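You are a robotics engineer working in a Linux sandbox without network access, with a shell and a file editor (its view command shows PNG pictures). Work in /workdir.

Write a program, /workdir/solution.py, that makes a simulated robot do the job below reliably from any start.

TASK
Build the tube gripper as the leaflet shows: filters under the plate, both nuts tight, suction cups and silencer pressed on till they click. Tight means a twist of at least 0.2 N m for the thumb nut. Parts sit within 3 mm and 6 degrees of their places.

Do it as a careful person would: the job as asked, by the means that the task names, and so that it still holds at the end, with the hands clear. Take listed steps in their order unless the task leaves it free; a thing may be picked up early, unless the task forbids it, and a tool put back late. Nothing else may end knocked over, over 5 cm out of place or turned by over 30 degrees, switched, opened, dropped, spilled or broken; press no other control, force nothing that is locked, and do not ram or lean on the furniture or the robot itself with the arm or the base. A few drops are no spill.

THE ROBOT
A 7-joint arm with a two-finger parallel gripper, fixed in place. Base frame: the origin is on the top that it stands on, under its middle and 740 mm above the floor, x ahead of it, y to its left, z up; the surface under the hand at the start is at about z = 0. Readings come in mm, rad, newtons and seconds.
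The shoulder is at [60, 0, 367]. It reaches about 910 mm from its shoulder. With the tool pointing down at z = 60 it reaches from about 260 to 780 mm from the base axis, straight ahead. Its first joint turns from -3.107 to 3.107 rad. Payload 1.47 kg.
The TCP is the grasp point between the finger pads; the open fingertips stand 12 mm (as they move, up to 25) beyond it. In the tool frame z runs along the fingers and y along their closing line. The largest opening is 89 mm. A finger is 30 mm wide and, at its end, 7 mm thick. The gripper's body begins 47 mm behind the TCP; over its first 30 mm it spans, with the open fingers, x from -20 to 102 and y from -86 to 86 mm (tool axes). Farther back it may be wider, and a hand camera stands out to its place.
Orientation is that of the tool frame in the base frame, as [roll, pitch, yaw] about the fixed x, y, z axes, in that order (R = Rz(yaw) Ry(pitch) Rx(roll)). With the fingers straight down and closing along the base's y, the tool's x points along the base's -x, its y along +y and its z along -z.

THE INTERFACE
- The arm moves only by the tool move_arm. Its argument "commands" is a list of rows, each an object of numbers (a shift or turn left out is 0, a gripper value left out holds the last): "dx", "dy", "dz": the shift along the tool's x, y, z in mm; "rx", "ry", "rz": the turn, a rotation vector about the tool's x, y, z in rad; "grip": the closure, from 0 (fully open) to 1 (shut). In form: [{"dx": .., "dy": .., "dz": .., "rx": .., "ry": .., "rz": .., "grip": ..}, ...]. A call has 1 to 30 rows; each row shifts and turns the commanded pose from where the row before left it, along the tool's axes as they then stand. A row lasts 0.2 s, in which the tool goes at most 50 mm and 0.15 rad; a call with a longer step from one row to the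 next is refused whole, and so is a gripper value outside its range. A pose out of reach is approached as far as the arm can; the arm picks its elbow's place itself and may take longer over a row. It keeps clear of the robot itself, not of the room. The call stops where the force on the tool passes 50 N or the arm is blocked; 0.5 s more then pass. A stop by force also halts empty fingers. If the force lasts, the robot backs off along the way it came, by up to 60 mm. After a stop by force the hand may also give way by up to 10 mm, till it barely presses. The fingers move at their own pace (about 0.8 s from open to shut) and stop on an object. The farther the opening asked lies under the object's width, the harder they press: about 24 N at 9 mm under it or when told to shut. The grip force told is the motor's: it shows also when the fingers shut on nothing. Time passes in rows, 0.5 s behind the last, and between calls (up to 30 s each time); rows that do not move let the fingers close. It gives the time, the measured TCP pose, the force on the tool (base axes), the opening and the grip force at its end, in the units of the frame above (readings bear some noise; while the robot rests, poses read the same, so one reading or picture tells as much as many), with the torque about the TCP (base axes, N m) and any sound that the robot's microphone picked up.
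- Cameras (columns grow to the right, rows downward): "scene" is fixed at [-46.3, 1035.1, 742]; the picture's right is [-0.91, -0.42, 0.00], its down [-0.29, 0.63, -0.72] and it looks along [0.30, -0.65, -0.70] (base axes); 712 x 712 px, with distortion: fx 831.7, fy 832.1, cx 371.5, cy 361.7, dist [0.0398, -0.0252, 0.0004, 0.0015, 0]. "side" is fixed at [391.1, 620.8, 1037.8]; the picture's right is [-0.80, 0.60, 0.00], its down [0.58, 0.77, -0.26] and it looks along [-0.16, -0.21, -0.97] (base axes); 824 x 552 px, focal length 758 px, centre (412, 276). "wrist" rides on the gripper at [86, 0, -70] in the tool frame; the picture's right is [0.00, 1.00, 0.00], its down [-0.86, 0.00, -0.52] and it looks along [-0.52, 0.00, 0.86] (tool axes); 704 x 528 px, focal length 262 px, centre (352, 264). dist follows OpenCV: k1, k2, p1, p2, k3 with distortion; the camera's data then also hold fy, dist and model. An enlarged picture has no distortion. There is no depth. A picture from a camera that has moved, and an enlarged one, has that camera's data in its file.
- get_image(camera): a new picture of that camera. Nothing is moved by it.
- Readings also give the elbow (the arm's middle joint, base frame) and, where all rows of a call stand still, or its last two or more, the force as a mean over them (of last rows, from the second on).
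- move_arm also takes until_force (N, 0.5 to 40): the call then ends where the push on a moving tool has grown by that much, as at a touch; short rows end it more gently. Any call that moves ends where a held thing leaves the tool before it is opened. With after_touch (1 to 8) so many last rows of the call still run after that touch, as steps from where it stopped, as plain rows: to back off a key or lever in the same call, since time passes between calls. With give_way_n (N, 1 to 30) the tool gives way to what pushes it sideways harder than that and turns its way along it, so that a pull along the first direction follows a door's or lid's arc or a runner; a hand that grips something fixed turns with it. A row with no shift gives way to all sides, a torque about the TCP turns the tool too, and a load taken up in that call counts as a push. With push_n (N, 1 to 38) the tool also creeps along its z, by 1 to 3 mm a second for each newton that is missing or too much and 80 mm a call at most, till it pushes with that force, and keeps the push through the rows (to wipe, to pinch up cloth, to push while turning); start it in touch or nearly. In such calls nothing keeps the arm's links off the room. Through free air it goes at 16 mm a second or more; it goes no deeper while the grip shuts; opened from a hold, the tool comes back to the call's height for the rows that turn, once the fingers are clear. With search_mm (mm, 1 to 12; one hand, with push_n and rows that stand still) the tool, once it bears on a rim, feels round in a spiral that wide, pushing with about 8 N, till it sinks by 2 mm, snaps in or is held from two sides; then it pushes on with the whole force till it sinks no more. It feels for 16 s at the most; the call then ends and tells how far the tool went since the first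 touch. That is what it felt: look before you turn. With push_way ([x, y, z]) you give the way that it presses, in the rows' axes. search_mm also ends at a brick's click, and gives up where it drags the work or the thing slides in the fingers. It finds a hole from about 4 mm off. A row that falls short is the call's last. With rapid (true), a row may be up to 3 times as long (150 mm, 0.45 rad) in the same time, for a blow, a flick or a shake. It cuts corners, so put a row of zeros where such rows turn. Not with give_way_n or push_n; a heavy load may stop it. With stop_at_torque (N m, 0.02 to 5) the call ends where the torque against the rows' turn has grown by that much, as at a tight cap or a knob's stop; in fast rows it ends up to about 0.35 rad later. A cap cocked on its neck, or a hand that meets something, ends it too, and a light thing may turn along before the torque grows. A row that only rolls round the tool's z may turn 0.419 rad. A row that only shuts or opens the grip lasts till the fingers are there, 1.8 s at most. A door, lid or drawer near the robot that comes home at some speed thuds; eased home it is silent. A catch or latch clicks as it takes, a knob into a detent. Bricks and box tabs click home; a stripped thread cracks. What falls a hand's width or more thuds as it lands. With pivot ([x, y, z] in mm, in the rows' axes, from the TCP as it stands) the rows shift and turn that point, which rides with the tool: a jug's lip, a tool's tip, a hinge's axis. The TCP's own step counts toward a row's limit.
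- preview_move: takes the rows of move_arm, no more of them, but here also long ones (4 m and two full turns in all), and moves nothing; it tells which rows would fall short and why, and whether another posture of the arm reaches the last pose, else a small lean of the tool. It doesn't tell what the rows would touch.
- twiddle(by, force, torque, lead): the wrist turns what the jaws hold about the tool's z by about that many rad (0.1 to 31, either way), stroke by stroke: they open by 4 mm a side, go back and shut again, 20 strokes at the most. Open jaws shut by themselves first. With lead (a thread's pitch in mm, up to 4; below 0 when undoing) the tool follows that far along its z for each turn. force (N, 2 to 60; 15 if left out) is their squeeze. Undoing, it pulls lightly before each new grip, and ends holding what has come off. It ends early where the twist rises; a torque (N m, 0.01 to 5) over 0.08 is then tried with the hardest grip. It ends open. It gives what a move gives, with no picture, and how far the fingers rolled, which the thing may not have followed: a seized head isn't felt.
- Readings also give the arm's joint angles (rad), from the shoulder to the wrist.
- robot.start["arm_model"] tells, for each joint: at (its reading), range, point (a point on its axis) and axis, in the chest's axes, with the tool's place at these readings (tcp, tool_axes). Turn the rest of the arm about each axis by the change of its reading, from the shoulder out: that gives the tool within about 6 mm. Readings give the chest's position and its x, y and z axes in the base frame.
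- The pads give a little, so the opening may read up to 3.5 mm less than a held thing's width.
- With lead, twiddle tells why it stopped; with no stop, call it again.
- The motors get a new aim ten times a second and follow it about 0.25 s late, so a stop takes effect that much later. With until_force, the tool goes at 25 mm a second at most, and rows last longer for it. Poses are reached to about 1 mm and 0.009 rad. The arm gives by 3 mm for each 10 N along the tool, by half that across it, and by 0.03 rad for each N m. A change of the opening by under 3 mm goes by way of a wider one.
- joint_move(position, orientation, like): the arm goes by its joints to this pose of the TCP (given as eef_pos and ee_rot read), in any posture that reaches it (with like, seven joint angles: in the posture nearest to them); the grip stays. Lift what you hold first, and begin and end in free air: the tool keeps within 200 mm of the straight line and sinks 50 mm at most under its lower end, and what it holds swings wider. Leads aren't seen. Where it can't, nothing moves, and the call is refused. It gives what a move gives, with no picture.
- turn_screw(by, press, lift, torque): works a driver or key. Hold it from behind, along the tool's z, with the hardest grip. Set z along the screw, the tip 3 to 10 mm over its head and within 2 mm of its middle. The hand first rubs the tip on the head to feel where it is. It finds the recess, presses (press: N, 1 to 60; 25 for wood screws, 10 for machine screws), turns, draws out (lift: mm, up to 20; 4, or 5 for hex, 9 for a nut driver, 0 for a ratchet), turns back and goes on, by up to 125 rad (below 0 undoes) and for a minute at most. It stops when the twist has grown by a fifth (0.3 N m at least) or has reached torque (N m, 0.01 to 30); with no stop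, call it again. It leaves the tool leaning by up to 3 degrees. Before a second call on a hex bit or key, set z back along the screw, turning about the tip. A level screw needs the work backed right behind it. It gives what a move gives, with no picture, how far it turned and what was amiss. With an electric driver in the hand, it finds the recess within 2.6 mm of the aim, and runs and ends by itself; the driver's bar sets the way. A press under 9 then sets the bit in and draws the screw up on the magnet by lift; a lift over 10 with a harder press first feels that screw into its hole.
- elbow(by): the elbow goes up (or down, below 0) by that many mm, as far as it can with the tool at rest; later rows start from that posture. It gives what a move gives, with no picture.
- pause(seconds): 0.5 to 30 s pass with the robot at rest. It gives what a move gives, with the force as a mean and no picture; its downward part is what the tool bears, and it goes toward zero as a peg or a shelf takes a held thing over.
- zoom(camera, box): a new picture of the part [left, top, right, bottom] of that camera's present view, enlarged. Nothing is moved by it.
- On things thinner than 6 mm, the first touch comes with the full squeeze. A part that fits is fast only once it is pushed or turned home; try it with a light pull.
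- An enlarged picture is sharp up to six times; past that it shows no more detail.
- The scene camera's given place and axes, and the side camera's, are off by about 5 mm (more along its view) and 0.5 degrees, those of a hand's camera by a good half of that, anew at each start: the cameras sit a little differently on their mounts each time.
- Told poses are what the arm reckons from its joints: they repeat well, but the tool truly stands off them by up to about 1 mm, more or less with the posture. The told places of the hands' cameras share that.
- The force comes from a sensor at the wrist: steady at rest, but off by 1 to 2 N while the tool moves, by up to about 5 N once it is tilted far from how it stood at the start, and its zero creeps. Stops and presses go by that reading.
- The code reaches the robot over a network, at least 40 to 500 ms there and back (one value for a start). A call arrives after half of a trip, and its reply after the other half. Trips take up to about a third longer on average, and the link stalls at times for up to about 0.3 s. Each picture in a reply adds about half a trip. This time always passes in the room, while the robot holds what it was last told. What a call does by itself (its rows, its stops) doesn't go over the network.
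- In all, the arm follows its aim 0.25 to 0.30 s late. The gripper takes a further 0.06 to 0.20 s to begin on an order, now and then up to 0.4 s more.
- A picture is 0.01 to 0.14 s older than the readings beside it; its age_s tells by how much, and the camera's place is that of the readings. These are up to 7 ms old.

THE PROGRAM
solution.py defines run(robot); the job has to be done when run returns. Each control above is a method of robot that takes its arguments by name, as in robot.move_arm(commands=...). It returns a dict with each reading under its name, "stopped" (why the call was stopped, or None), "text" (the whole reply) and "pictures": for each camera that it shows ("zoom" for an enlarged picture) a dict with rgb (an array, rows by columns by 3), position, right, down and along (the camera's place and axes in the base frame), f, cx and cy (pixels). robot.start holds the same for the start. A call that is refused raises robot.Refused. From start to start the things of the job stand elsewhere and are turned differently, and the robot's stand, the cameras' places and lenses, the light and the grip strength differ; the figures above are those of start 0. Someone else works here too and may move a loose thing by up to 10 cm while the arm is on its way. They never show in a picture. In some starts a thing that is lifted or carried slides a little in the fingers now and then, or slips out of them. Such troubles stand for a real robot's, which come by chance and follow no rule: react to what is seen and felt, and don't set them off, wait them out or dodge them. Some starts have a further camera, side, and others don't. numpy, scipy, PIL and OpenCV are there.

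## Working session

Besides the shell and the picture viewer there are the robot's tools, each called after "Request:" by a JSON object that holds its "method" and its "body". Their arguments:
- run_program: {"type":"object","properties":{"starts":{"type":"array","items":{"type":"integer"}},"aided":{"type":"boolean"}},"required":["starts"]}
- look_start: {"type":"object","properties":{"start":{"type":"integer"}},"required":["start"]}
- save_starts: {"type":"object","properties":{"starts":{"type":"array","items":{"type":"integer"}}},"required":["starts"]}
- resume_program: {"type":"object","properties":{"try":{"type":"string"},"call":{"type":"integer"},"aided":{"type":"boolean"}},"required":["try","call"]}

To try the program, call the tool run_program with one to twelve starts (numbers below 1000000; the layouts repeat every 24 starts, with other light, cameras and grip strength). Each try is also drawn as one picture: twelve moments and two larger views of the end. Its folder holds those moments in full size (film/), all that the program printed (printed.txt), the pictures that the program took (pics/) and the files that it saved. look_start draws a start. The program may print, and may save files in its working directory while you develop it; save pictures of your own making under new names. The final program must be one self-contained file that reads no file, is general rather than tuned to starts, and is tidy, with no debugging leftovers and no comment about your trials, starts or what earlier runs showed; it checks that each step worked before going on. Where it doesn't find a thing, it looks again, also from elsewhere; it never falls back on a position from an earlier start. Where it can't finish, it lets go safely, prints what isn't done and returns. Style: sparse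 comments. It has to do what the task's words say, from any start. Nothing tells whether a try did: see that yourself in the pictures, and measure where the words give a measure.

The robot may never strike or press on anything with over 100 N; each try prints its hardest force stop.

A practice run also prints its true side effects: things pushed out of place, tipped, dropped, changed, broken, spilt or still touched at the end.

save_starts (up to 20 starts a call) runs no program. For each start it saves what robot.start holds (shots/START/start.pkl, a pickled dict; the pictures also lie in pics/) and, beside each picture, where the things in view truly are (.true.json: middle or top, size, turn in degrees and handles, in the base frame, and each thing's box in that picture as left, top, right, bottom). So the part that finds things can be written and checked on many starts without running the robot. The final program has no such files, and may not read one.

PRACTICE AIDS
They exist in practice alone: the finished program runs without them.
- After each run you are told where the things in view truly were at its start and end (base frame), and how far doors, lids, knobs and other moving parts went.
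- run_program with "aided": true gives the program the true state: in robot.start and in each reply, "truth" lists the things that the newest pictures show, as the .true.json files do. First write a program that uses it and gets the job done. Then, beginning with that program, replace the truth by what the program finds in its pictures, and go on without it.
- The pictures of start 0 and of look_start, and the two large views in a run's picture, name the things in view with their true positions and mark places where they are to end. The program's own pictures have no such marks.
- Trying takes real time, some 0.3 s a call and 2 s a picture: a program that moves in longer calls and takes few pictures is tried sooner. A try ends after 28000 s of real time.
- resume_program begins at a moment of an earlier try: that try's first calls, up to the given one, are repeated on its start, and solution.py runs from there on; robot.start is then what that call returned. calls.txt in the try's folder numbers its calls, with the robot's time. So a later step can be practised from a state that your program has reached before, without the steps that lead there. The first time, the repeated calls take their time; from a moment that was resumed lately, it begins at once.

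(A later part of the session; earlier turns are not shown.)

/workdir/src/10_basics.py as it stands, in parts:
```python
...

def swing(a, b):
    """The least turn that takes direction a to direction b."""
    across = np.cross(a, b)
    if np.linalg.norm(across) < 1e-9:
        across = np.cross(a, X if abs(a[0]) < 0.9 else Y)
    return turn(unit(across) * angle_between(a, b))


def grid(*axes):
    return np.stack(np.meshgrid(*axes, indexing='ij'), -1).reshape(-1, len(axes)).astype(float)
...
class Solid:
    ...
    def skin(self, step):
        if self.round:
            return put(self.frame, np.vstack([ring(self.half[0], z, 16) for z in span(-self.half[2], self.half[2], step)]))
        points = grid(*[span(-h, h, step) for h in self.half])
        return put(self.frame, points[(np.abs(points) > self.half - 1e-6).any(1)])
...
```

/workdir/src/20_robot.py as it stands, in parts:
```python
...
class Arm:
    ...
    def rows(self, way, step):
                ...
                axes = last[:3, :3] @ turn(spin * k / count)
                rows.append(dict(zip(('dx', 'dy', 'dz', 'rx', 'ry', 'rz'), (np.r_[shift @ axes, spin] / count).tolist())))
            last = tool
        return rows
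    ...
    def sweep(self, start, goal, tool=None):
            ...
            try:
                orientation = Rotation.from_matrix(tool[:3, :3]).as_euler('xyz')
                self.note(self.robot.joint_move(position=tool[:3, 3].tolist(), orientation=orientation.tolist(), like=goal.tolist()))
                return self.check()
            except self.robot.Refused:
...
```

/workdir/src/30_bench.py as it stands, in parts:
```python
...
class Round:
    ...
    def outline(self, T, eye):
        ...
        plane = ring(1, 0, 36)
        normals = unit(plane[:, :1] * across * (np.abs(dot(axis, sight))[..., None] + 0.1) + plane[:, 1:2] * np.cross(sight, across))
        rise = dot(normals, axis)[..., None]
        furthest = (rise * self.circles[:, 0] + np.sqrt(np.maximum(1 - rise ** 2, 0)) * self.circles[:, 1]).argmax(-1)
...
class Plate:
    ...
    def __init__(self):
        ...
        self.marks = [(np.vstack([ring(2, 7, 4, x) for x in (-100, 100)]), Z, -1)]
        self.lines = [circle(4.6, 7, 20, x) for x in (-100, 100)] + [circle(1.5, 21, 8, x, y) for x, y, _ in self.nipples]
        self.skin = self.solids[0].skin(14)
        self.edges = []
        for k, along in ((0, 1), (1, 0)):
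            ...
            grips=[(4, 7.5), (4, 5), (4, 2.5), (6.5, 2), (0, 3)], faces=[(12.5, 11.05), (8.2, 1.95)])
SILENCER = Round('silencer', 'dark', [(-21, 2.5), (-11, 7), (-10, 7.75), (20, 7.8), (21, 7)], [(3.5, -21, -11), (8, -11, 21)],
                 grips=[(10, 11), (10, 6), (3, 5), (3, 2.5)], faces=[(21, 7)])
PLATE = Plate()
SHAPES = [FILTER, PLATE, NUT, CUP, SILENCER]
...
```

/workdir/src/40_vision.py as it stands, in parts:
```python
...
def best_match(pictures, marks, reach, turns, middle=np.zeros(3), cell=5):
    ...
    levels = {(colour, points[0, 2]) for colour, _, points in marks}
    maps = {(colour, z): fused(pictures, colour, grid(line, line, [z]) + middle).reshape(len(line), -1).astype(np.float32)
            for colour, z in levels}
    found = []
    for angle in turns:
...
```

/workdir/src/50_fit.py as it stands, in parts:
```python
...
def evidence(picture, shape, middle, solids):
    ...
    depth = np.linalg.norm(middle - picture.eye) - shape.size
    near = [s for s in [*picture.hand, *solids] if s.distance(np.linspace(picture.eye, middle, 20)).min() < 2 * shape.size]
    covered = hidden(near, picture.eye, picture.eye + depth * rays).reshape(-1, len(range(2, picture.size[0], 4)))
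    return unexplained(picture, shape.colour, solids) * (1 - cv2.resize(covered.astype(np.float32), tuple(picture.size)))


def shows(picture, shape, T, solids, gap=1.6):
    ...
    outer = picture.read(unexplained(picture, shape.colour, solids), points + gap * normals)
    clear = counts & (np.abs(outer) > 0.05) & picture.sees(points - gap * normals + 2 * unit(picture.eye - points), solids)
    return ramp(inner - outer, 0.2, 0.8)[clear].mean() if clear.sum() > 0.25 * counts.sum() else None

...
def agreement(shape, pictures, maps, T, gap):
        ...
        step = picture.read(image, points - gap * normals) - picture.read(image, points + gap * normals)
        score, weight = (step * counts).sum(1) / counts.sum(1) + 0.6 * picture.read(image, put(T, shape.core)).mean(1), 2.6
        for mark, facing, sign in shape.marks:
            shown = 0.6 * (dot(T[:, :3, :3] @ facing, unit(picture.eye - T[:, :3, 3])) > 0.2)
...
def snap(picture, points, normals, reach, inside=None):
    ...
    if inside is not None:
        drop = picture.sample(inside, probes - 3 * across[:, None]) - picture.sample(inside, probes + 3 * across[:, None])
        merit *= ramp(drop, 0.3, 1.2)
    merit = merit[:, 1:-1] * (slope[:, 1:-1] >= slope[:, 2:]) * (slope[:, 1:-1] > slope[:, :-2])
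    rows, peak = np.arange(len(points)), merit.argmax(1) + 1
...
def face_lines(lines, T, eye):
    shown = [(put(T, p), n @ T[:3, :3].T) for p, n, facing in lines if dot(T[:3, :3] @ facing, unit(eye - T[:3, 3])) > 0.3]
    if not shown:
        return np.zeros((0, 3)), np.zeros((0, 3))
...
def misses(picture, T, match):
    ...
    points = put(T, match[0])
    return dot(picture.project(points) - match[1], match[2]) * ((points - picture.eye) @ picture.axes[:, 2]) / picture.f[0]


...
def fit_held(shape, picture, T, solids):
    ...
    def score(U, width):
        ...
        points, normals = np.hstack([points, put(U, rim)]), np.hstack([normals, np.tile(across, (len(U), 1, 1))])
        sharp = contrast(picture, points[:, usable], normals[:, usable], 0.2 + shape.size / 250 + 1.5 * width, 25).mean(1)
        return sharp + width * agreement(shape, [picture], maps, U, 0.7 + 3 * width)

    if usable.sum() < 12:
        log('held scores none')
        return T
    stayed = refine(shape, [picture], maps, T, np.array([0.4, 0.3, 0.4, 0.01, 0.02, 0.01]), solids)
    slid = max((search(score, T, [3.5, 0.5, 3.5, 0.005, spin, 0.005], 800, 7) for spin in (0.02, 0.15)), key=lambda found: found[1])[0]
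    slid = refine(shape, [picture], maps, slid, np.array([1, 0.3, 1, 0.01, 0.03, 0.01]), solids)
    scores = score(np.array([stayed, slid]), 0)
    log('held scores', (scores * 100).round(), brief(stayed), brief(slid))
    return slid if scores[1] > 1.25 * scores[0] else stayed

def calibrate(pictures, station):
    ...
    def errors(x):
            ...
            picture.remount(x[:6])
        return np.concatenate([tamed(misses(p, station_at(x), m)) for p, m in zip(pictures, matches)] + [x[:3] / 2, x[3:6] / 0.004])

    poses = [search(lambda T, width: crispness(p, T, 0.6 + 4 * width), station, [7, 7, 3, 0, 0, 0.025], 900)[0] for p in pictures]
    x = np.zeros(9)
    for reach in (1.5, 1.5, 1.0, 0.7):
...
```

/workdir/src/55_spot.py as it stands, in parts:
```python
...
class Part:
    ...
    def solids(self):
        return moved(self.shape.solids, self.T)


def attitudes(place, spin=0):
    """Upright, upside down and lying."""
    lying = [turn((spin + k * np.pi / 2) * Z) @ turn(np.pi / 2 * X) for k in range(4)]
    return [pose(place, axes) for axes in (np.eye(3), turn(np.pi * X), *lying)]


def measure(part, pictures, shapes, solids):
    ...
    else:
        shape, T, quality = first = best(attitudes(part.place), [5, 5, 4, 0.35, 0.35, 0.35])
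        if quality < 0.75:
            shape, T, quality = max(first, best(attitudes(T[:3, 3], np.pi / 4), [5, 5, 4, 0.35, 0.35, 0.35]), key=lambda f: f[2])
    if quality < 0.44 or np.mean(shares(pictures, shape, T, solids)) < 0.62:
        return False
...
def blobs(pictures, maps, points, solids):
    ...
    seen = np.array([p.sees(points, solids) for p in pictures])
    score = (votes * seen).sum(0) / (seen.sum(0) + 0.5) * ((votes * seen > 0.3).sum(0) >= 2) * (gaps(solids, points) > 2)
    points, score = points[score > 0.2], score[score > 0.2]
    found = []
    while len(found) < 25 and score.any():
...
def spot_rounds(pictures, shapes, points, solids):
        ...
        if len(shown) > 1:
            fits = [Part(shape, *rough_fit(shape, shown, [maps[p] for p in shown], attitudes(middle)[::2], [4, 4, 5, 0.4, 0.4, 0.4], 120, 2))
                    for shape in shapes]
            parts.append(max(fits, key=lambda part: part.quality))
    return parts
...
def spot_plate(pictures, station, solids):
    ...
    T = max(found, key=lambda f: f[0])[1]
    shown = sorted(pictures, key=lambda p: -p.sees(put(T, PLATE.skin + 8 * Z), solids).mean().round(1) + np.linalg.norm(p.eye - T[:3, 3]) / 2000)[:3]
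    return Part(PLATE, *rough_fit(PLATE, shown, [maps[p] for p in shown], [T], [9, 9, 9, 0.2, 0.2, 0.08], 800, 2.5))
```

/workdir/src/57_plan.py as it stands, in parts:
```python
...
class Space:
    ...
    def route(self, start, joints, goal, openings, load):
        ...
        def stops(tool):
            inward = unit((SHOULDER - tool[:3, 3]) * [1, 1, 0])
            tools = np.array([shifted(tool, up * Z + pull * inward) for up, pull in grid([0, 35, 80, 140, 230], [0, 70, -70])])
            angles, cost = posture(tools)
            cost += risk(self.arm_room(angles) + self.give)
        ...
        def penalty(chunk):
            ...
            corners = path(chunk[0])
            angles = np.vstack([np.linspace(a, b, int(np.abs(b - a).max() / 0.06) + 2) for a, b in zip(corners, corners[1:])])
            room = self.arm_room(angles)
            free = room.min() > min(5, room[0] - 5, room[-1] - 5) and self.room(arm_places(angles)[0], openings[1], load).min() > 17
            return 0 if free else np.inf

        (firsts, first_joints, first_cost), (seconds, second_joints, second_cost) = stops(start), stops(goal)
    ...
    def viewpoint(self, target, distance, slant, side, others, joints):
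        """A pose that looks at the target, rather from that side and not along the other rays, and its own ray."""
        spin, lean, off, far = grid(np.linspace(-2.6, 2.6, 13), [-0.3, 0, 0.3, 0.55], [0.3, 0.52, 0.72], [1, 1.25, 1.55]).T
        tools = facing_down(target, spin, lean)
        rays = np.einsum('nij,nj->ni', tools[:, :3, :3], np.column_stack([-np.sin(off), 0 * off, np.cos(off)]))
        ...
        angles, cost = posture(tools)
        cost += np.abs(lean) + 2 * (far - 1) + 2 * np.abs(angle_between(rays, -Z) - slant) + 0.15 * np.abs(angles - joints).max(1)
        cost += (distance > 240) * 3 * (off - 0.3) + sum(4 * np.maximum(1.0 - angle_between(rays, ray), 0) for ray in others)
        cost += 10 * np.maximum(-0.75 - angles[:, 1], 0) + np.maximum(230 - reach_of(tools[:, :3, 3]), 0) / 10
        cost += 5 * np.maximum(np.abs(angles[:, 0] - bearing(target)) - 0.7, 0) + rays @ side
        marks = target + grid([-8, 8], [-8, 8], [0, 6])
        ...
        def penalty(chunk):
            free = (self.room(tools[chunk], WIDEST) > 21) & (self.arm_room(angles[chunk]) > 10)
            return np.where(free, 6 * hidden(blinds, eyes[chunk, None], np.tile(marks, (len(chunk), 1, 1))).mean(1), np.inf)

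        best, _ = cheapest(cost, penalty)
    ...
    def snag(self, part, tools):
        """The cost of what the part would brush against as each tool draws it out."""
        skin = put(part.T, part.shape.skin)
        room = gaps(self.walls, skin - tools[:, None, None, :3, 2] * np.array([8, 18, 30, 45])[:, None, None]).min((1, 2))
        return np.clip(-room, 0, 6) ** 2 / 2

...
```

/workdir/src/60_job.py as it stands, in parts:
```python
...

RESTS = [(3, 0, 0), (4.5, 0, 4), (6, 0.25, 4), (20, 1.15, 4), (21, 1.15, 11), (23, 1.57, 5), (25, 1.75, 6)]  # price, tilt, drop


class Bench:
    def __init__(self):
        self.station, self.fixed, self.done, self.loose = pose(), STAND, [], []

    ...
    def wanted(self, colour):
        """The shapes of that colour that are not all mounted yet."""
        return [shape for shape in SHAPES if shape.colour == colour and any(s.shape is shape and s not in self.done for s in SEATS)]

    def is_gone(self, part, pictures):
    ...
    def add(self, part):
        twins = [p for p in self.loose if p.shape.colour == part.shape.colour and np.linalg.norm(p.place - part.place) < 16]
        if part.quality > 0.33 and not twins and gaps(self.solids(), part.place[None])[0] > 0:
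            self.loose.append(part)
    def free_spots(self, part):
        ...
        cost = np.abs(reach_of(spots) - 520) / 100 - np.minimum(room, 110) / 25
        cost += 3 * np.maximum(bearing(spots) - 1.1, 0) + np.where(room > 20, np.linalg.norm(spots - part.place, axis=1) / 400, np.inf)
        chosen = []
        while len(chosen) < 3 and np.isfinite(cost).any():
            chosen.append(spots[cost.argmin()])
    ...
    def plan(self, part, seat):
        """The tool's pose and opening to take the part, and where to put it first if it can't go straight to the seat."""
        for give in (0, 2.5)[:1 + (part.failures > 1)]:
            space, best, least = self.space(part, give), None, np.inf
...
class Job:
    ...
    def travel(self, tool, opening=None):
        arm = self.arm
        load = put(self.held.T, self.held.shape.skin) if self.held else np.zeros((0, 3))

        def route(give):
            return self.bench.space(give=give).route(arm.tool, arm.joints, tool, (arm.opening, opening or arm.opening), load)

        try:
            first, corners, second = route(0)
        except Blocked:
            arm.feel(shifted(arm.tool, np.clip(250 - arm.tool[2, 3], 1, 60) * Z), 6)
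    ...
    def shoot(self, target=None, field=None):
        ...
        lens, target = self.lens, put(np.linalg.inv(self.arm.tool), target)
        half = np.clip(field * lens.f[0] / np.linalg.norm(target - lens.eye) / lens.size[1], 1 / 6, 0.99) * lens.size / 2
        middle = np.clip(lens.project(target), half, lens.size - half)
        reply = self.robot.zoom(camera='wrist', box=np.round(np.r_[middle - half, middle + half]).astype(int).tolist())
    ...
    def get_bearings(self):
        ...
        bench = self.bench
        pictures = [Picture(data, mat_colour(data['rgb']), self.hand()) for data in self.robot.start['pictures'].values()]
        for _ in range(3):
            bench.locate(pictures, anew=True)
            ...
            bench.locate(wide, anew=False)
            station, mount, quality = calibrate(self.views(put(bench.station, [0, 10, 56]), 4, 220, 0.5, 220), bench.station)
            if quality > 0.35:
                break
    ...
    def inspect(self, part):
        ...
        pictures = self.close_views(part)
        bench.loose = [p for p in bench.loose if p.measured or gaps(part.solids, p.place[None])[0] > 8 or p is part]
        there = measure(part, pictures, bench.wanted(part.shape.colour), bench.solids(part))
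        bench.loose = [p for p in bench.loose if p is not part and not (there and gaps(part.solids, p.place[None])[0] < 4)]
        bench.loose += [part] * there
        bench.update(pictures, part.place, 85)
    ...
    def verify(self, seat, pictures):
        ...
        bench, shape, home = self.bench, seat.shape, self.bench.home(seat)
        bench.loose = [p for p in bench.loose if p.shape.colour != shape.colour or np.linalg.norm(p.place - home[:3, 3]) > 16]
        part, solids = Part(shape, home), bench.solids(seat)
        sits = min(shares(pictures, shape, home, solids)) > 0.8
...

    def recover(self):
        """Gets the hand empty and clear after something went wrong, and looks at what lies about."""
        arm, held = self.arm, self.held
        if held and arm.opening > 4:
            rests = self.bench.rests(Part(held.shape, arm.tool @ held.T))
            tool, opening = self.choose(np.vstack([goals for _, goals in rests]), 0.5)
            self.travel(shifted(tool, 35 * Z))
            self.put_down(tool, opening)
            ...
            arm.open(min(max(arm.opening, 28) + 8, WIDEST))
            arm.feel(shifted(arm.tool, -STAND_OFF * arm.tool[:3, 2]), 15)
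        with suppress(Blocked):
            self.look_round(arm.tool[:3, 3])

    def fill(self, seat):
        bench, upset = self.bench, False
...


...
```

```bash
cd /workdir && grep -nE '^\[ *(3[0-9]|4[0-9]|5[0-5]) ' runs/033_start72/log.txt | cut -c1-700; ls runs/033_start72/pics | head -40
```

```text
8:[ 31    71]     = fit (filter, (pic29, pic31), ([432.7 475.8  12. ]/0.0, [432.7 475.8  12. ]/180.0, [432.7 475.8  12. ]/90.0, [432.7 475.8  12. ]/90.0, [432.7 475.8  12. ]/90.0, [432.7 475.8  12. ]/90.0), (5, 5, 4, 0.35, 0.35, 0.35), list65) -> ([433.1 475.9  10.9]/0.3, 0.78) 
9:[ 31    71]     = shows (pic29, filter, [433.1 475.9  10.9]/0.3, list65, 1.80) -> 1.00 
10:[ 31    71]     = shows (pic31, filter, [433.1 475.9  10.9]/0.3, list65, 1.80) -> 1.00 
11:[ 31    71]     = update ((pic29, pic31), [433.1 475.9  10.9], 85) -> None 
12:[ 31    71]     loose <cup plate [182.5 589.9  15.5]/8.4 q0.80> <filter [311.4 584.2  12. ]/176.1 q0.95> <filter [190.3 398.2  12.3]/172.5 q0.86> <suction cup [374.7 502.2  13.8]/6.5 q1.00> <suction cup [442.3 250.4  13.3]/5.1 q0.99> <suction cup [203.7 242.9  13.5]/9.2 q0.97> <suction cup [404.8 332.   13.8]/5.0 q0.96> <suction cup [340.9 184.9  19.6]/3.4 q0.94> <suction cup [351.9 386.7  24.3]/17.1 q0.75> <thumb nut [472.8 162.8   7.2]/4.4 q0.85> <silencer [370.6 284.5  20.3]/2.8 q0.78> <thumb nut [451.5  95.5  11.9]/154.4 q0.65> <filter [433.1 475.9  10.9]/0.0 q1.00>
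13:[ 31    71]   < inspect  -> True 
14:[ 31    71]   = grasp (<filter [433.1 475.9  10.9]/0.0 q1.00>, array(24, 4, 4)) -> ([433.1 475.9  34.5]/180.0, 30, 0.74) 
15:[ 31    71]   > pick (<filter [433.1 475.9  10.9]/0.0 q1.00>, [433.1 475.9  34.5]/180.0, 30)
16:[ 32    75]     move_arm {} p [374.1, 480.0, 107.1] F [0.2, 0.3, 0.2] w 30.0    
17:[ 37    82]     = shows (pic37, filter, [433.1 475.9  10.9]/0.0, list65, 2.20) -> 1.00 
18:[ 38    86]     move_arm {'until_force': 4} p [433.5, 476.4, 34.3] F [0.2, -0.1, -0.1] w 30.0    
19:[ 39    87]     move_arm {} p [433.3, 476.2, 34.0] F [-0.1, 0.0, 0.1] w 0.0    
20:[ 39    87]   ! pick  Trouble('the filter was missed')
21:[ 39    87]   PRINT Trying again: the filter was missed.
22:[ 39    87]   > recover ()
23:[ 40    88]     move_arm {} p [433.3, 476.2, 34.0] F [-0.1, 0.1, 0.0] w 36.0    
24:[ 41    92]     move_arm {'until_force': 15} p [433.3, 475.7, 78.8] F [0.0, 0.0, -0.1] w 36.0    
25:[ 41    92]     > look_round ([433.3 475.7  78.8])
26:[ 42    93]       move_arm {} p [433.4, 475.9, 78.8] F [0.1, 0.2, -0.1] w 88.8    
27:[ 48   104]       = update ((pic44, pic46, pic48), [433.3 475.7  78.8], 220) -> None 
28:[ 48   104]       loose <cup plate [182.5 589.9  15.5]/8.4 q0.80> <filter [311.4 584.2  12. ]/176.1 q0.95> <filter [190.3 398.2  12.3]/172.5 q0.86> <suction cup [374.7 502.2  13.8]/6.5 q1.00> <suction cup [442.3 250.4  13.3]/5.1 q0.99> <suction cup [203.7 242.9  13.5]/9.2 q0.97> <suction cup [404.8 332.   13.8]/5.0 q0.96> <suction cup [340.9 184.9  19.6]/3.4 q0.94> <suction cup [351.9 386.7  24.3]/17.1 q0.75> <thumb nut [472.8 162.8   7.2]/4.4 q0.85> <silencer [370.6 284.5  20.3]/2.8 q0.78> <thumb nut [451.5  95.5  11.9]/154.4 q0.65> <filter [426.7 403.5  12.6]/1.6 q0.99>
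29:[ 48   104]   > inspect (<filter [426.7 403.5  12.6]/1.6 q0.99>)
30:[ 52   112]     = fit (filter, (pic50, pic52), ([426.7 403.5  12.6]/0.0, [426.7 403.5  12.6]/180.0, [426.7 403.5  12.6]/90.0, [426.7 403.5  12.6]/90.0, [426.7 403.5  12.6]/90.0, [426.7 403.5  12.6]/90.0), (5, 5, 4, 0.35, 0.35, 0.35), list65) -> ([427.2 403.4  11.1]/0.2, 0.80) 
31:[ 52   112]     = shows (pic50, filter, [427.2 403.4  11.1]/0.2, list65, 1.80) -> 1.00 
32:[ 52   112]     = shows (pic52, filter, [427.2 403.4  11.1]/0.2, list65, 1.80) -> 1.00 
33:[ 52   112]     = update ((pic50, pic52), [427.2 403.4  11.1], 85) -> None 
34:[ 52   112]     loose <cup plate [182.5 589.9  15.5]/8.4 q0.80> <filter [311.4 584.2  12. ]/176.1 q0.95> <filter [190.3 398.2  12.3]/172.5 q0.86> <suction cup [374.7 502.2  13.8]/6.5 q1.00> <suction cup [442.3 250.4  13.3]/5.1 q0.99> <suction cup [203.7 242.9  13.5]/9.2 q0.97> <suction cup [404.8 332.   13.8]/5.0 q0.96> <suction cup [340.9 184.9  19.6]/3.4 q0.94> <suction cup [351.9 386.7  24.3]/17.1 q0.75> <thumb nut [472.8 162.8   7.2]/4.4 q0.85> <silencer [370.6 284.5  20.3]/2.8 q0.78> <thumb nut [451.5  95.5  11.9]/154.4 q0.65> <filter [427.2 403.4  11.1]/0.0 q1.00>
35:[ 52   112]   < inspect  -> True 
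36:[ 52   112]   = grasp (<filter [427.2 403.4  11.1]/0.0 q1.00>, array(24, 4, 4)) -> ([427.2 403.4  34.7]/180.0, 30, 0.74) 
37:[ 52   112]   > pick (<filter [427.2 403.4  11.1]/0.0 q1.00>, [427.2 403.4  34.7]/180.0, 30)
38:[ 53   117]     move_arm {} p [377.3, 436.1, 108.1] F [0.1, 0.3, 0.2] w 29.5    
39:[ 55   120]     = shows (pic55, filter, [427.2 403.4  11.1]/0.0, list65, 2.20) -> 1.00 
000_scene.json
000_scene.png
000_side.json
000_side.png
000_wrist.json
000_wrist.png
004_wrist.json
004_wrist.png
007_wrist.json
007_wrist.png
009_wrist.json
009_wrist.png
012_zoom.json
012_zoom.png
014_zoom.json
014_zoom.png
017_zoom.json
017_zoom.png
019_zoom.json
019_zoom.png
022_wrist.json
022_wrist.png
025_wrist.json
025_wrist.png
027_wrist.json
027_wrist.png
030_wrist.json
030_wrist.png
032_wrist.json
032_wrist.png
035_wrist.json
035_wrist.png
038_zoom.json
038_zoom.png
040_zoom.json
040_zoom.png
048_zoom.json
048_zoom.png
057_wrist.json
057_wrist.png
```

```bash
cd /workdir && cat dev/sum.sh dev/show.sh; ls; ls start0/pics; ls tmp | head -80
```

```text
#!/bin/bash
# sum.sh PREFIX: incidents of a batch
cd /workdir/runs
for d in $1_*; do echo "== $d $(grep END $d/log.txt | sed 's/station.*//') drift $(grep -c DRIFT $d/log.txt) refused $(grep -c REFUSED $d/log.txt) search $(grep -c search_mm $d/log.txt) $(grep TWIST $d/log.txt | sed 's/.*TWIST//; s/steps.*//' | tr -d '\n')"; grep "PRINT\|Error" $d/log.txt | grep -v "is built" | sed 's/PRINT//; s/Trying again: //; s/; the commanded.*//; s/  */ /g' | cut -c1-130; done
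show () 
{ 
    awk -v a=$2 -v b=$3 '{n=substr($0,2,3)+0} n>=a && n<=b' runs/$1/log.txt | grep -v "= shows\|= update\|= fit_held\|held scores\|= fit (\|> inspect\|< inspect" | sed 's/stopped in row/row/; s/the force on the tool changed by as much as was asked.*/touch/; s/  */ /g' | cut -c1-${4:-200}
}
dev
pics
runs
shots
solution.py
src
start0
tmp
000_scene.json
000_scene.png
000_side.json
000_side.png
000_wrist.json
000_wrist.png
a.txt
a0.txt
a1.txt
all_scene0.png
all_scene1.png
all_wrist0.png
all_wrist1.png
b.txt
cal.pkl
cases.pkl
collect.py
held25.pkl
hyp0.pkl
hyp1.pkl
ims.pkl
leaf.png
m.png
m0.npy
m2.png
m_nut.png
m_plate.png
m_sil.png
meas0.pkl
meas1.pkl
s0.png
s1.png
s2.png
s3.png
src_bak1
src_bak2
stations.pkl
t.py
t_bush.py
t_fit.py
t_hyp.py
t_meas.py
t_meas2.py
t_rank.py
t_shows.py
tw.py
v.py
w0.png
w1.png
w2.png
w3.png
x.py
```

```bash
cd /workdir && cp -r src tmp/src_bak3 && cat src/*.py > tmp/all.py && python - <<'E'
import ast,re,collections
s=open('tmp/all.py').read(); t=ast.parse(s)
names=collections.Counter()
for n in ast.walk(t):
    if isinstance(n,ast.Name) and isinstance(n.ctx,ast.Load): names[n.id]+=1
    if isinstance(n,ast.Attribute) and isinstance(n.ctx,ast.Load): names[n.attr]+=1
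for n in ast.walk(t):
    if isinstance(n,(ast.FunctionDef,ast.ClassDef)) and not names[n.name] and not n.name.startswith('__'): print('unused def',n.name)
    if isinstance(n,ast.Name) and isinstance(n.ctx,ast.Store) and not names[n.id] and n.id!='_': print('unused name',n.id,n.lineno)
    if isinstance(n,ast.Attribute) and isinstance(n.ctx,ast.Store) and not names[n.attr]: print('unused attr',n.attr,n.lineno)
    if isinstance(n,(ast.Import,ast.ImportFrom)):
        for a in n.names:
            if not names[a.asname or a.name]: print('unused import',a.name)
    if isinstance(n,ast.FunctionDef):
        used={m.id for m in ast.walk(n) if isinstance(m,ast.Name) and isinstance(m.ctx,ast.Load)}
        for a in n.args.args:
            if a.arg not in used and a.arg!='self': print('unused arg',n.name,a.arg)
        for m in ast.walk(n):
            if isinstance(m,ast.Name) and isinstance(m.ctx,ast.Store) and m.id not in used and m.id!='_': print('unused local',n.name,m.id)
L=s.split('\n')
print('over120',sum(len(l)>120 for l in L),'max',max(map(len,L)), 'docstrings',s.count('"""')//2)
E
grep -ho "\] .*\(crack\|pop\|thud\|snap\|click\)[a-z ]*" runs/03[23]_*/log.txt | grep -o "\[\?'\?[a-z ]*\(crack\|pop\|thud\|snap\|click\)[a-z ]*" | sort | uniq -c; awk 'length>120 {print FILENAME":"FNR": "length}' src/*.py | tr '\n' ' '
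```

```text
unused def swing
unused def run
unused attr fixed 1151
over120 42 max 149 docstrings 80
      1  pop   
      2  snap
     48  snap   
    121  snap stopped in row 
src/10_basics.py:137: 123 src/20_robot.py:127: 122 src/20_robot.py:167: 133 src/30_bench.py:44: 133 src/30_bench.py:68: 122 src/30_bench.py:94: 126 src/40_vision.py:103: 122 src/50_fit.py:32: 123 src/50_fit.py:34: 121 src/50_fit.py:42: 123 src/50_fit.py:57: 123 src/50_fit.py:78: 122 src/50_fit.py:88: 123 src/50_fit.py:109: 123 src/50_fit.py:188: 122 src/50_fit.py:195: 135 src/50_fit.py:214: 132 src/50_fit.py:216: 130 src/55_spot.py:36: 129 src/55_spot.py:52: 121 src/55_spot.py:75: 141 src/55_spot.py:101: 149 src/57_plan.py:59: 127 src/57_plan.py:81: 126 src/57_plan.py:83: 132 src/57_plan.py:96: 123 src/57_plan.py:102: 130 src/57_plan.py:103: 125 src/57_plan.py:111: 124 src/57_plan.py:158: 122 src/60_job.py:3: 128 src/60_job.py:39: 132 src/60_job.py:66: 124 src/60_job.py:77: 135 src/60_job.py:95: 122 src/60_job.py:125: 125 src/60_job.py:147: 121 src/60_job.py:170: 122 src/60_job.py:178: 125 src/60_job.py:209: 123 src/60_job.py:365: 126 src/60_job.py:427: 121 
```

View /workdir/tmp/leaf.png

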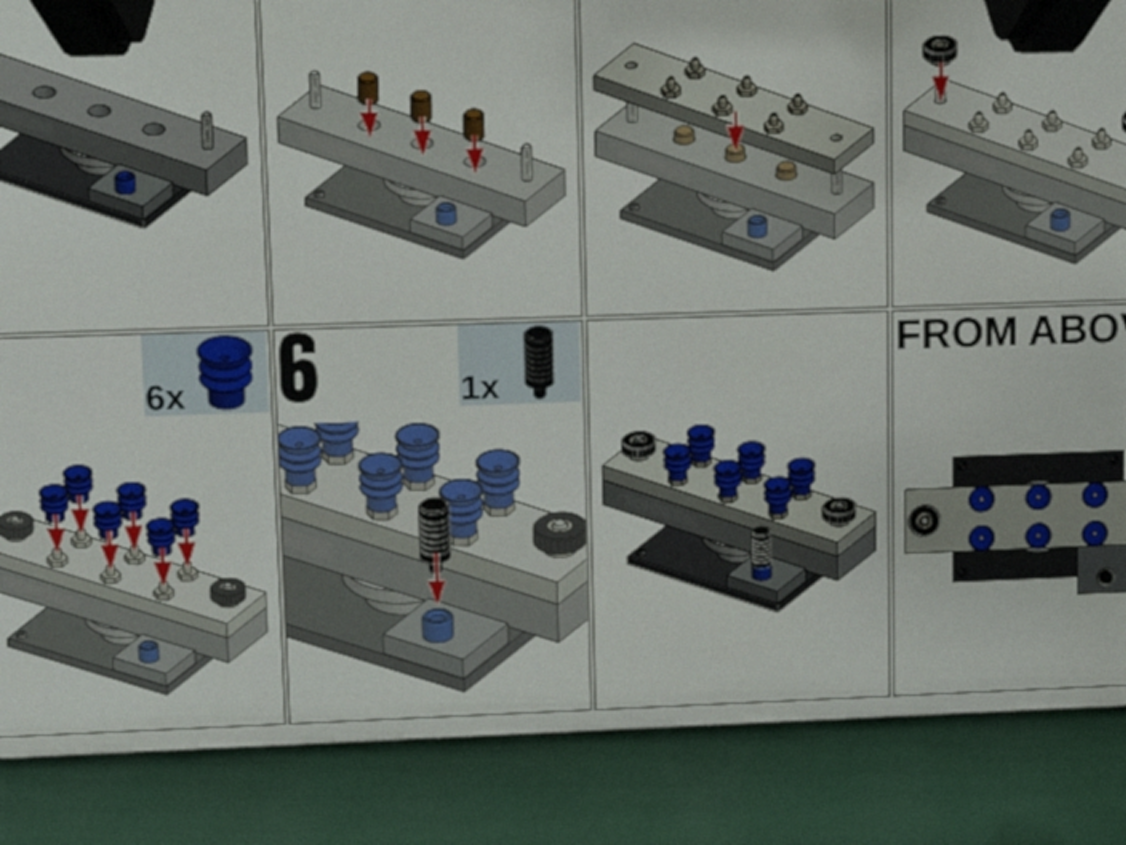

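```bash
cd /workdir && cat > tmp/tidy.py <<'E'
import re
def sub(path, pairs):
    s = open(path).read()
    for a, b in pairs:
        assert s.count(a) == 1, (path, s.count(a), a)
        s = s.replace(a, b)
    open(path, 'w').write(s)

sub('src/10_basics.py', [
('''def swing(a, b):
    """The least turn that takes direction a to direction b."""
    across = np.cross(a, b)
    if np.linalg.norm(across) < 1e-9:
        across = np.cross(a, X if abs(a[0]) < 0.9 else Y)
    return turn(unit(across) * angle_between(a, b))


''', ''),
('''            return put(self.frame, np.vstack([ring(self.half[0], z, 16) for z in span(-self.half[2], self.half[2], step)]))
''', '''            radius, _, top = self.half
            return put(self.frame, np.vstack([ring(radius, z, 16) for z in span(-top, top, step)]))
'''),
])
sub('src/20_robot.py', [
('''                rows.append(dict(zip(('dx', 'dy', 'dz', 'rx', 'ry', 'rz'), (np.r_[shift @ axes, spin] / count).tolist())))
''', '''                values = np.r_[shift @ axes, spin] / count
                rows.append(dict(zip(('dx', 'dy', 'dz', 'rx', 'ry', 'rz'), values.tolist())))
'''),
('''                orientation = Rotation.from_matrix(tool[:3, :3]).as_euler('xyz')
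                self.note(self.robot.joint_move(position=tool[:3, 3].tolist(), orientation=orientation.tolist(), like=goal.tolist()))
''', '''                angles = Rotation.from_matrix(tool[:3, :3]).as_euler('xyz').tolist()
                self.note(self.robot.joint_move(position=tool[:3, 3].tolist(), orientation=angles, like=goal.tolist()))
'''),
])
sub('src/30_bench.py', [
('''        normals = unit(plane[:, :1] * across * (np.abs(dot(axis, sight))[..., None] + 0.1) + plane[:, 1:2] * np.cross(sight, across))
''', '''        flatness = np.abs(dot(axis, sight))[..., None] + 0.1
        normals = unit(plane[:, :1] * across * flatness + plane[:, 1:2] * np.cross(sight, across))
'''),
('''        self.lines = [circle(4.6, 7, 20, x) for x in (-100, 100)] + [circle(1.5, 21, 8, x, y) for x, y, _ in self.nipples]
''', '''        self.lines = [circle(4.6, 7, 20, x) for x in (-100, 100)]
        self.lines += [circle(1.5, 21, 8, x, y) for x, y, _ in self.nipples]
'''),
('''SILENCER = Round('silencer', 'dark', [(-21, 2.5), (-11, 7), (-10, 7.75), (20, 7.8), (21, 7)], [(3.5, -21, -11), (8, -11, 21)],
                 grips=''', '''SILENCER = Round('silencer', 'dark', [(-21, 2.5), (-11, 7), (-10, 7.75), (20, 7.8), (21, 7)],
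                 [(3.5, -21, -11), (8, -11, 21)],
                 grips='''),
])
sub('src/40_vision.py', [
('''    maps = {(colour, z): fused(pictures, colour, grid(line, line, [z]) + middle).reshape(len(line), -1).astype(np.float32)
            for colour, z in levels}
''', '''    maps = {(colour, z): fused(pictures, colour, grid(line, line, [z]) + middle) for colour, z in levels}
    maps = {key: votes.reshape(len(line), -1).astype(np.float32) for key, votes in maps.items()}
'''),
])
sub('src/50_fit.py', [
('''    near = [s for s in [*picture.hand, *solids] if s.distance(np.linspace(picture.eye, middle, 20)).min() < 2 * shape.size]
''', '''    sight = np.linspace(picture.eye, middle, 20)
    near = [s for s in [*picture.hand, *solids] if s.distance(sight).min() < 2 * shape.size]
'''),
('''    return unexplained(picture, shape.colour, solids) * (1 - cv2.resize(covered.astype(np.float32), tuple(picture.size)))
''', '''    covered = cv2.resize(covered.astype(np.float32), tuple(picture.size))
    return unexplained(picture, shape.colour, solids) * (1 - covered)
'''),
('''    clear = counts & (np.abs(outer) > 0.05) & picture.sees(points - gap * normals + 2 * unit(picture.eye - points), solids)
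''', '''    seen = picture.sees(points - gap * normals + 2 * unit(picture.eye - points), solids)
    clear = counts & seen & (np.abs(outer) > 0.05)
'''),
('''        score, weight = (step * counts).sum(1) / counts.sum(1) + 0.6 * picture.read(image, put(T, shape.core)).mean(1), 2.6
''', '''        core = picture.read(image, put(T, shape.core)).mean(1)
        score, weight = (step * counts).sum(1) / counts.sum(1) + 0.6 * core, 2.6
'''),
('''        drop = picture.sample(inside, probes - 3 * across[:, None]) - picture.sample(inside, probes + 3 * across[:, None])
        merit *= ramp(drop, 0.3, 1.2)
''', '''        inner, outer = (picture.sample(inside, probes + k * across[:, None]) for k in (-3, 3))
        merit *= ramp(inner - outer, 0.3, 1.2)
'''),
('''    shown = [(put(T, p), n @ T[:3, :3].T) for p, n, facing in lines if dot(T[:3, :3] @ facing, unit(eye - T[:3, 3])) > 0.3]
''', '''    to_eye = unit(eye - T[:3, 3])
    shown = [(put(T, p), n @ T[:3, :3].T) for p, n, facing in lines if dot(T[:3, :3] @ facing, to_eye) > 0.3]
'''),
('''    return dot(picture.project(points) - match[1], match[2]) * ((points - picture.eye) @ picture.axes[:, 2]) / picture.f[0]
''', '''    depth = (points - picture.eye) @ picture.axes[:, 2]
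    return dot(picture.project(points) - match[1], match[2]) * depth / picture.f[0]
'''),
('''        sharp = contrast(picture, points[:, usable], normals[:, usable], 0.2 + shape.size / 250 + 1.5 * width, 25).mean(1)
''', '''        gap = 0.2 + shape.size / 250 + 1.5 * width
        sharp = contrast(picture, points[:, usable], normals[:, usable], gap, 25).mean(1)
'''),
('''        log('held scores none')
''', ''),
('''    log('held scores', (scores * 100).round(), brief(stayed), brief(slid))
''', ''),
('''    slid = max((search(score, T, [3.5, 0.5, 3.5, 0.005, spin, 0.005], 800, 7) for spin in (0.02, 0.15)), key=lambda found: found[1])[0]
''', '''    found = [search(score, T, [3.5, 0.5, 3.5, 0.005, spin, 0.005], 800, 7) for spin in (0.02, 0.15)]
    slid = max(found, key=lambda f: f[1])[0]
'''),
('''        return np.concatenate([tamed(misses(p, station_at(x), m)) for p, m in zip(pictures, matches)] + [x[:3] / 2, x[3:6] / 0.004])

    poses = [search(lambda T, width: crispness(p, T, 0.6 + 4 * width), station, [7, 7, 3, 0, 0, 0.025], 900)[0] for p in pictures]
''', '''        edges = [tamed(misses(p, station_at(x), m)) for p, m in zip(pictures, matches)]
        return np.concatenate(edges + [x[:3] / 2, x[3:6] / 0.004])

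    poses = [search(lambda T, width: crispness(p, T, 0.6 + 4 * width), station, [7, 7, 3, 0, 0, 0.025], 900)[0]
             for p in pictures]
'''),
])
sub('src/55_spot.py', [
('''        shape, T, quality = first = best(attitudes(part.place), [5, 5, 4, 0.35, 0.35, 0.35])
        if quality < 0.75:
            shape, T, quality = max(first, best(attitudes(T[:3, 3], np.pi / 4), [5, 5, 4, 0.35, 0.35, 0.35]), key=lambda f: f[2])
''', '''        doubt = [5, 5, 4, 0.35, 0.35, 0.35]
        shape, T, quality = first = best(attitudes(part.place), doubt)
        if quality < 0.75:
            shape, T, quality = max(first, best(attitudes(T[:3, 3], np.pi / 4), doubt), key=lambda f: f[2])
'''),
('''    score = (votes * seen).sum(0) / (seen.sum(0) + 0.5) * ((votes * seen > 0.3).sum(0) >= 2) * (gaps(solids, points) > 2)
''', '''    score = (votes * seen).sum(0) / (seen.sum(0) + 0.5)
    score *= ((votes * seen > 0.3).sum(0) >= 2) & (gaps(solids, points) > 2)
'''),
('''            fits = [Part(shape, *rough_fit(shape, shown, [maps[p] for p in shown], attitudes(middle)[::2], [4, 4, 5, 0.4, 0.4, 0.4], 120, 2))
                    for shape in shapes]
''', '''            images, starts, doubt = [maps[p] for p in shown], attitudes(middle)[::2], [4, 4, 5, 0.4, 0.4, 0.4]
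            fits = [Part(shape, *rough_fit(shape, shown, images, starts, doubt, 120, 2)) for shape in shapes]
'''),
('''    shown = sorted(pictures, key=lambda p: -p.sees(put(T, PLATE.skin + 8 * Z), solids).mean().round(1) + np.linalg.norm(p.eye - T[:3, 3]) / 2000)[:3]
''', '''    skin, middle = put(T, PLATE.skin + 8 * Z), T[:3, 3]
    shown = sorted(pictures, key=lambda p: np.linalg.norm(p.eye - middle) / 2000 - p.sees(skin, solids).mean().round(1))
    shown = shown[:3]
'''),
])
sub('src/57_plan.py', [
('''            tools = np.array([shifted(tool, up * Z + pull * inward) for up, pull in grid([0, 35, 80, 140, 230], [0, 70, -70])])
''', '''            steps = grid([0, 35, 80, 140, 230], [0, 70, -70])
            tools = np.array([shifted(tool, up * Z + pull * inward) for up, pull in steps])
'''),
('''            angles = np.vstack([np.linspace(a, b, int(np.abs(b - a).max() / 0.06) + 2) for a, b in zip(corners, corners[1:])])
            room = self.arm_room(angles)
            free = room.min() > min(5, room[0] - 5, room[-1] - 5) and self.room(arm_places(angles)[0], openings[1], load).min() > 17
            return 0 if free else np.inf
''', '''            legs = zip(corners, corners[1:])
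            angles = np.vstack([np.linspace(a, b, int(np.abs(b - a).max() / 0.06) + 2) for a, b in legs])
            room = self.arm_room(angles)
            arm_free = room.min() > min(5, room[0] - 5, room[-1] - 5)
            return 0 if arm_free and self.room(arm_places(angles)[0], openings[1], load).min() > 17 else np.inf
'''),
('''        spin, lean, off, far = grid(np.linspace(-2.6, 2.6, 13), [-0.3, 0, 0.3, 0.55], [0.3, 0.52, 0.72], [1, 1.25, 1.55]).T
''', '''        spins = np.linspace(-2.6, 2.6, 13)
        spin, lean, off, far = grid(spins, [-0.3, 0, 0.3, 0.55], [0.3, 0.52, 0.72], [1, 1.25, 1.55]).T
'''),
('''        cost += np.abs(lean) + 2 * (far - 1) + 2 * np.abs(angle_between(rays, -Z) - slant) + 0.15 * np.abs(angles - joints).max(1)
        cost += (distance > 240) * 3 * (off - 0.3) + sum(4 * np.maximum(1.0 - angle_between(rays, ray), 0) for ray in others)
''', '''        cost += np.abs(lean) + 2 * (far - 1) + 2 * np.abs(angle_between(rays, -Z) - slant)
        cost += 0.15 * np.abs(angles - joints).max(1) + (distance > 240) * 3 * (off - 0.3)
        cost += sum(4 * np.maximum(1.0 - angle_between(rays, ray), 0) for ray in others)
'''),
('''            return np.where(free, 6 * hidden(blinds, eyes[chunk, None], np.tile(marks, (len(chunk), 1, 1))).mean(1), np.inf)
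''', '''            blind = hidden(blinds, eyes[chunk, None], np.tile(marks, (len(chunk), 1, 1))).mean(1)
            return np.where(free, 6 * blind, np.inf)
'''),
('''        skin = put(part.T, part.shape.skin)
        room = gaps(self.walls, skin - tools[:, None, None, :3, 2] * np.array([8, 18, 30, 45])[:, None, None]).min((1, 2))
''', '''        ways = tools[:, None, None, :3, 2] * np.array([8, 18, 30, 45])[:, None, None]
        room = gaps(self.walls, put(part.T, part.shape.skin) - ways).min((1, 2))
'''),
])
sub('src/60_job.py', [
('''RESTS = [(3, 0, 0), (4.5, 0, 4), (6, 0.25, 4), (20, 1.15, 4), (21, 1.15, 11), (23, 1.57, 5), (25, 1.75, 6)]  # price, tilt, drop
''', '''# price, tilt, drop
RESTS = [(3, 0, 0), (4.5, 0, 4), (6, 0.25, 4), (20, 1.15, 4), (21, 1.15, 11), (23, 1.57, 5), (25, 1.75, 6)]
'''),
('''self.station, self.fixed, self.done, self.loose = pose(), STAND, [], []''', '''self.station, self.backdrop, self.done, self.loose = pose(), STAND, [], []'''),
('''        return [shape for shape in SHAPES if shape.colour == colour and any(s.shape is shape and s not in self.done for s in SEATS)]
''', '''        missing = [seat.shape for seat in SEATS if seat not in self.done]
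        return [shape for shape in SHAPES if shape.colour == colour and shape in missing]
'''),
('''        twins = [p for p in self.loose if p.shape.colour == part.shape.colour and np.linalg.norm(p.place - part.place) < 16]
''', '''        twins = [p for p in self.loose if p.is_near(part.shape, part.place)]
'''),
('''        cost += 3 * np.maximum(bearing(spots) - 1.1, 0) + np.where(room > 20, np.linalg.norm(spots - part.place, axis=1) / 400, np.inf)
''', '''        cost += 3 * np.maximum(bearing(spots) - 1.1, 0)
        cost += np.where(room > 20, np.linalg.norm(spots - part.place, axis=1) / 400, np.inf)
'''),
('''        """The tool's pose and opening to take the part, and where to put it first if it can't go straight to the seat."""
''', '''        """The tool's pose and opening to take the part, and where to put it first if it can't go to the seat."""
'''),
('''            return self.bench.space(give=give).route(arm.tool, arm.joints, tool, (arm.opening, opening or arm.opening), load)
''', '''            openings = arm.opening, opening or arm.opening
            return self.bench.space(give=give).route(arm.tool, arm.joints, tool, openings, load)
'''),
('''        half = np.clip(field * lens.f[0] / np.linalg.norm(target - lens.eye) / lens.size[1], 1 / 6, 0.99) * lens.size / 2
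''', '''        share = field * lens.f[0] / np.linalg.norm(target - lens.eye) / lens.size[1]
        half = np.clip(share, 1 / 6, 0.99) * lens.size / 2
'''),
('''        pictures = [Picture(data, mat_colour(data['rgb']), self.hand()) for data in self.robot.start['pictures'].values()]
''', '''        pictures = [Picture(p, mat_colour(p['rgb']), self.hand()) for p in self.robot.start['pictures'].values()]
'''),
('''            station, mount, quality = calibrate(self.views(put(bench.station, [0, 10, 56]), 4, 220, 0.5, 220), bench.station)
''', '''            close = self.views(put(bench.station, [0, 10, 56]), 4, 220, 0.5, 220)
            station, mount, quality = calibrate(close, bench.station)
'''),
('''        bench.loose = [p for p in bench.loose if p is not part and not (there and gaps(part.solids, p.place[None])[0] < 4)]
''', '''        bench.loose = [p for p in bench.loose if p is not part and not (there and part.gap_to(p) < 4)]
'''),
('''        bench.loose = [p for p in bench.loose if p.measured or gaps(part.solids, p.place[None])[0] > 8 or p is part]
''', '''        bench.loose = [p for p in bench.loose if p.measured or part.gap_to(p) > 8 or p is part]
'''),
('''        bench.loose = [p for p in bench.loose if p.shape.colour != shape.colour or np.linalg.norm(p.place - home[:3, 3]) > 16]
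''', '''        bench.loose = [p for p in bench.loose if not p.is_near(shape, home[:3, 3])]
'''),
('''            self.todo = [seat for seat in SEATS if seat.shape not in (FILTER, PLATE) and not self.verify(seat, pictures)]
''', '''            self.todo = [s for s in SEATS if s.shape not in (FILTER, PLATE) and not self.verify(s, pictures)]
'''),
('''    def recover(self):
        """Gets the hand empty and clear after something went wrong, and looks at what lies about."""
        arm, held = self.arm, self.held
''', '''    def free_hand(self):
        arm, held = self.arm, self.held
'''),
('''            rests = self.bench.rests(Part(held.shape, arm.tool @ held.T))
            tool, opening = self.choose(np.vstack([goals for _, goals in rests]), 0.5)
''', '''            rests = [goals for _, goals in self.bench.rests(Part(held.shape, arm.tool @ held.T))]
            if not rests:
                raise Blocked(f'there is no room to put the {held.shape.name} down')
            tool, opening = self.choose(np.vstack(rests), 0.5)
'''),
('''            arm.feel(shifted(arm.tool, -STAND_OFF * arm.tool[:3, 2]), 15)
        with suppress(Blocked):
            self.look_round(arm.tool[:3, 3])
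''', '''            arm.feel(shifted(arm.tool, -STAND_OFF * arm.tool[:3, 2]), 15)

    def recover(self):
        self.free_hand()
        with suppress(Blocked):
            self.look_round(self.arm.tool[:3, 3])
'''),
('''        if self.held:
            self.recover()
        self.arm.feel(shifted(self.arm.tool, 40 * Z), 10)
''', '''        arm = self.arm
        if self.todo:
            with suppress(Trouble, self.robot.Refused):
                self.free_hand()
        if self.held:
            arm.feel(shifted(arm.tool, -arm.tool[2, 3] * Z), 4)
            self.let_go(min(arm.opening + 14, WIDEST))
        arm.feel(shifted(arm.tool, 40 * Z), 10)
'''),
('''        except (Trouble, robot.Refused) as trouble:
            print(f'Stopped: {trouble}.')
''', '''        except Exception as trouble:
            print(f'Stopped: {trouble}.')
'''),
])
sub('src/55_spot.py', [
('''        return moved(self.shape.solids, self.T)

''', '''        return moved(self.shape.solids, self.T)

    def gap_to(self, other):
        return gaps(self.solids, other.place[None])[0]

    def is_near(self, shape, place):
        return self.shape.colour == shape.colour and np.linalg.norm(self.place - place) < 16

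'''),
])
E
python tmp/tidy.py && awk 'length>120 {print FILENAME":"FNR": "length}' src/*.py; grep -n '"""\|#' src/*.py | cut -d: -f3- | sed 's/^ *//' | cut -c1-140
```

```text
"""Builds the tube gripper: filters, cup plate, thumb nuts, suction cups, silencer. Lengths in mm."""
"""A step did not work out."""
"""A step cannot be planned."""
# ---------------------------------------------------------------- poses and solids
"""Points moved by a pose, or by each of a stack of poses."""
"""Pose T shifted and turned about its origin by each step [x, y, z, rx, ry, rz]."""
"""An edge on a level face, as its points, their normals within the face, and the way the face looks."""
"""A box, or with round set a cylinder along its z."""
"""Whether the lines from the eye to the points pass through the bounding box."""
"""Each point's distance from the nearest solid, up to most."""
"""The index and cost of the least prior + penalty; penalties are worked out only where needed."""
# ---------------------------------------------------------------- the robot
"""How far the fingertips stand beyond the TCP."""
"""Points on the hand, and the extra room that each one wants."""
"""The joint angles that reach each pose with the elbow up, and their cost (infinite out of reach)."""
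"""The tool's pose and points along the middle of the links, for each row of joint angles."""
"""Tool poses whose x is spun from the outward direction, and that lean outward."""
"""Goes through the poses, comes to rest, and then sets the fingers."""
"""Goes toward the pose till it touches; whether it did."""
"""Goes straight by the joints, in halves where one move would bulge, sink or be refused."""
# ---------------------------------------------------------------- the kit
"""A part that is round about its z, with its middle at the origin.
"""
"""Points on the outline as the eye sees it, their outward normals, and which of them count."""
"""The cup plate, with the middle of its slab at the origin."""
"""Where a part goes. It meets its mate entry above that place, and may be let go up to slack above it."""
STROKE = 2.8  # rad
TIGHT = 0.2  # N m
# ---------------------------------------------------------------- pictures
"""The green bench mat's colour in a wide picture: the yardstick for all other colours."""
"""For each colour, how surely each pixel has it."""
"""How far the pictures that see each point agree on its colour, from -1 to 1."""
"""The place and turn on the bench at which groups of points (colour, weight, points) show their colours best."""
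# ---------------------------------------------------------------- fitting shapes to pictures
"""The best-scoring pose about start, by ever narrower clouds of guesses."""
"""Per pixel 1 for the colour, -1 for another, and 0 where a known thing accounts for it."""
"""As unexplained, and 0 too where something stands in front of the shape."""
"""The share of the shape's outline that the picture has at pose T; None if it can't tell."""
"""What shows gives for the pictures that can tell."""
"""How well each pose explains the pictures, up to 1: the colour within the outline and none just outside."""
"""The edges in the picture within reach (mm) of model edges: pixels, normals, and which were found."""
"""Model points (in the frame T) with the picture's edges that go with them."""
"""How far, in mm, the model's edges stand from the picture's."""
"""The pose within about doubt of prior that lays the shape's edges on the pictures'."""
"""How much the picture changes across edges, up to 1."""
"""How clearly the pictures have edges where the shape has, whatever their colours; up to 1."""
"""The shape's pose in the pictures, sought about each of the starts, and its quality, up to 1."""
"""A held part's pose in the tool's frame, where it was at T unless it has slid between the pads."""
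"""The station's pose and the hand camera's place on its mount, from views of the bare body."""
# ---------------------------------------------------------------- finding loose parts
"""Upright, upside down and lying."""
"""Fits the part, which has one of the shapes, to close views; whether it is there."""
"""The middles of small clumps of points on whose colour the pictures agree, clearest first."""
"""Parts of these shapes, which share a colour, among the points."""
"""A nut on the body's dark foot shows only by its bright bush."""
# ---------------------------------------------------------------- planning
"""Poses along the straight way from a to b."""
"""The things that the arm has to keep clear of; with give, the hand may come that much too near."""
"""The least free room round the hand and its load at each of the tool's poses."""
"""The cost of coming to each pose against its way with the fingers open, and of shutting them there."""
"""A free way: straight to a first pose, by the joints to a second, and straight on to the goal."""
"""A pose that looks at the target, rather from that side and not along the other rays, and its own ray."""
"""Of the tool's poses about a part the one that is best to come to, the opening for it, and the cost."""
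"""For each row of poses a quick lower bound on what best_pose finds."""
"""The best way to take the part so that it can be put at one of the goals: tool pose, opening and cost."""
"""The cost of what the part would brush against as each tool draws it out."""
"""The part's pose; a round one's spun about its axis so that its y lies level."""
"""A pose in the tool's frame, turned as the flat pads turn what they hold."""
"""The tool's poses in the shape's frame, and how much worse each one holds than the best."""
# ---------------------------------------------------------------- what is where
# price, tilt, drop
"""Finds the station with the leaflet and the parcels behind it."""
"""The shapes of that colour that are not all mounted yet."""
"""Brings the list of loose parts within reach of the middle up to date."""
"""A few places on the mat with room to put the part down and to take it up again."""
"""Ways to set the part down more upright than it is, each a price and poses; it falls the last bit."""
"""The tool's pose and opening to take the part, and where to put it first if it can't go to the seat."""
# ---------------------------------------------------------------- the job
self.doubts = 0  # each one makes the next looks come from another side
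# moving and looking
"""A picture from the hand's camera; with field, enlarged to that many mm about the target."""
"""Finds the station, measures it and the camera's mount, and lists the loose parts."""
"""Measures a loose part and notes its neighbours; whether it is there."""
"""A loose part of that shape, freshly measured."""
# handling parts
"""Measures how the part sits in the fingers."""
"""The tool's pose at the best of the goals, and the opening to let go there; stay favours near ones."""
"""Brings the held part over the best of the goals and measures it there; gives what choose gives."""
"""Takes up a part for the seat; whether it is held fit to go there, or was only put down in a better way."""
"""Feels the held part onto its mate, presses it home and lets go."""
"""Turns the nut, and once it meets the plate on in small steps; the greatest twist read at rest."""
"""Runs the nut down its stud; whether it ends tight."""
"""Whether the part sits in its place; notes it as mounted, as loose or as missing."""
"""Ends with the hand empty and well clear of the work."""
```

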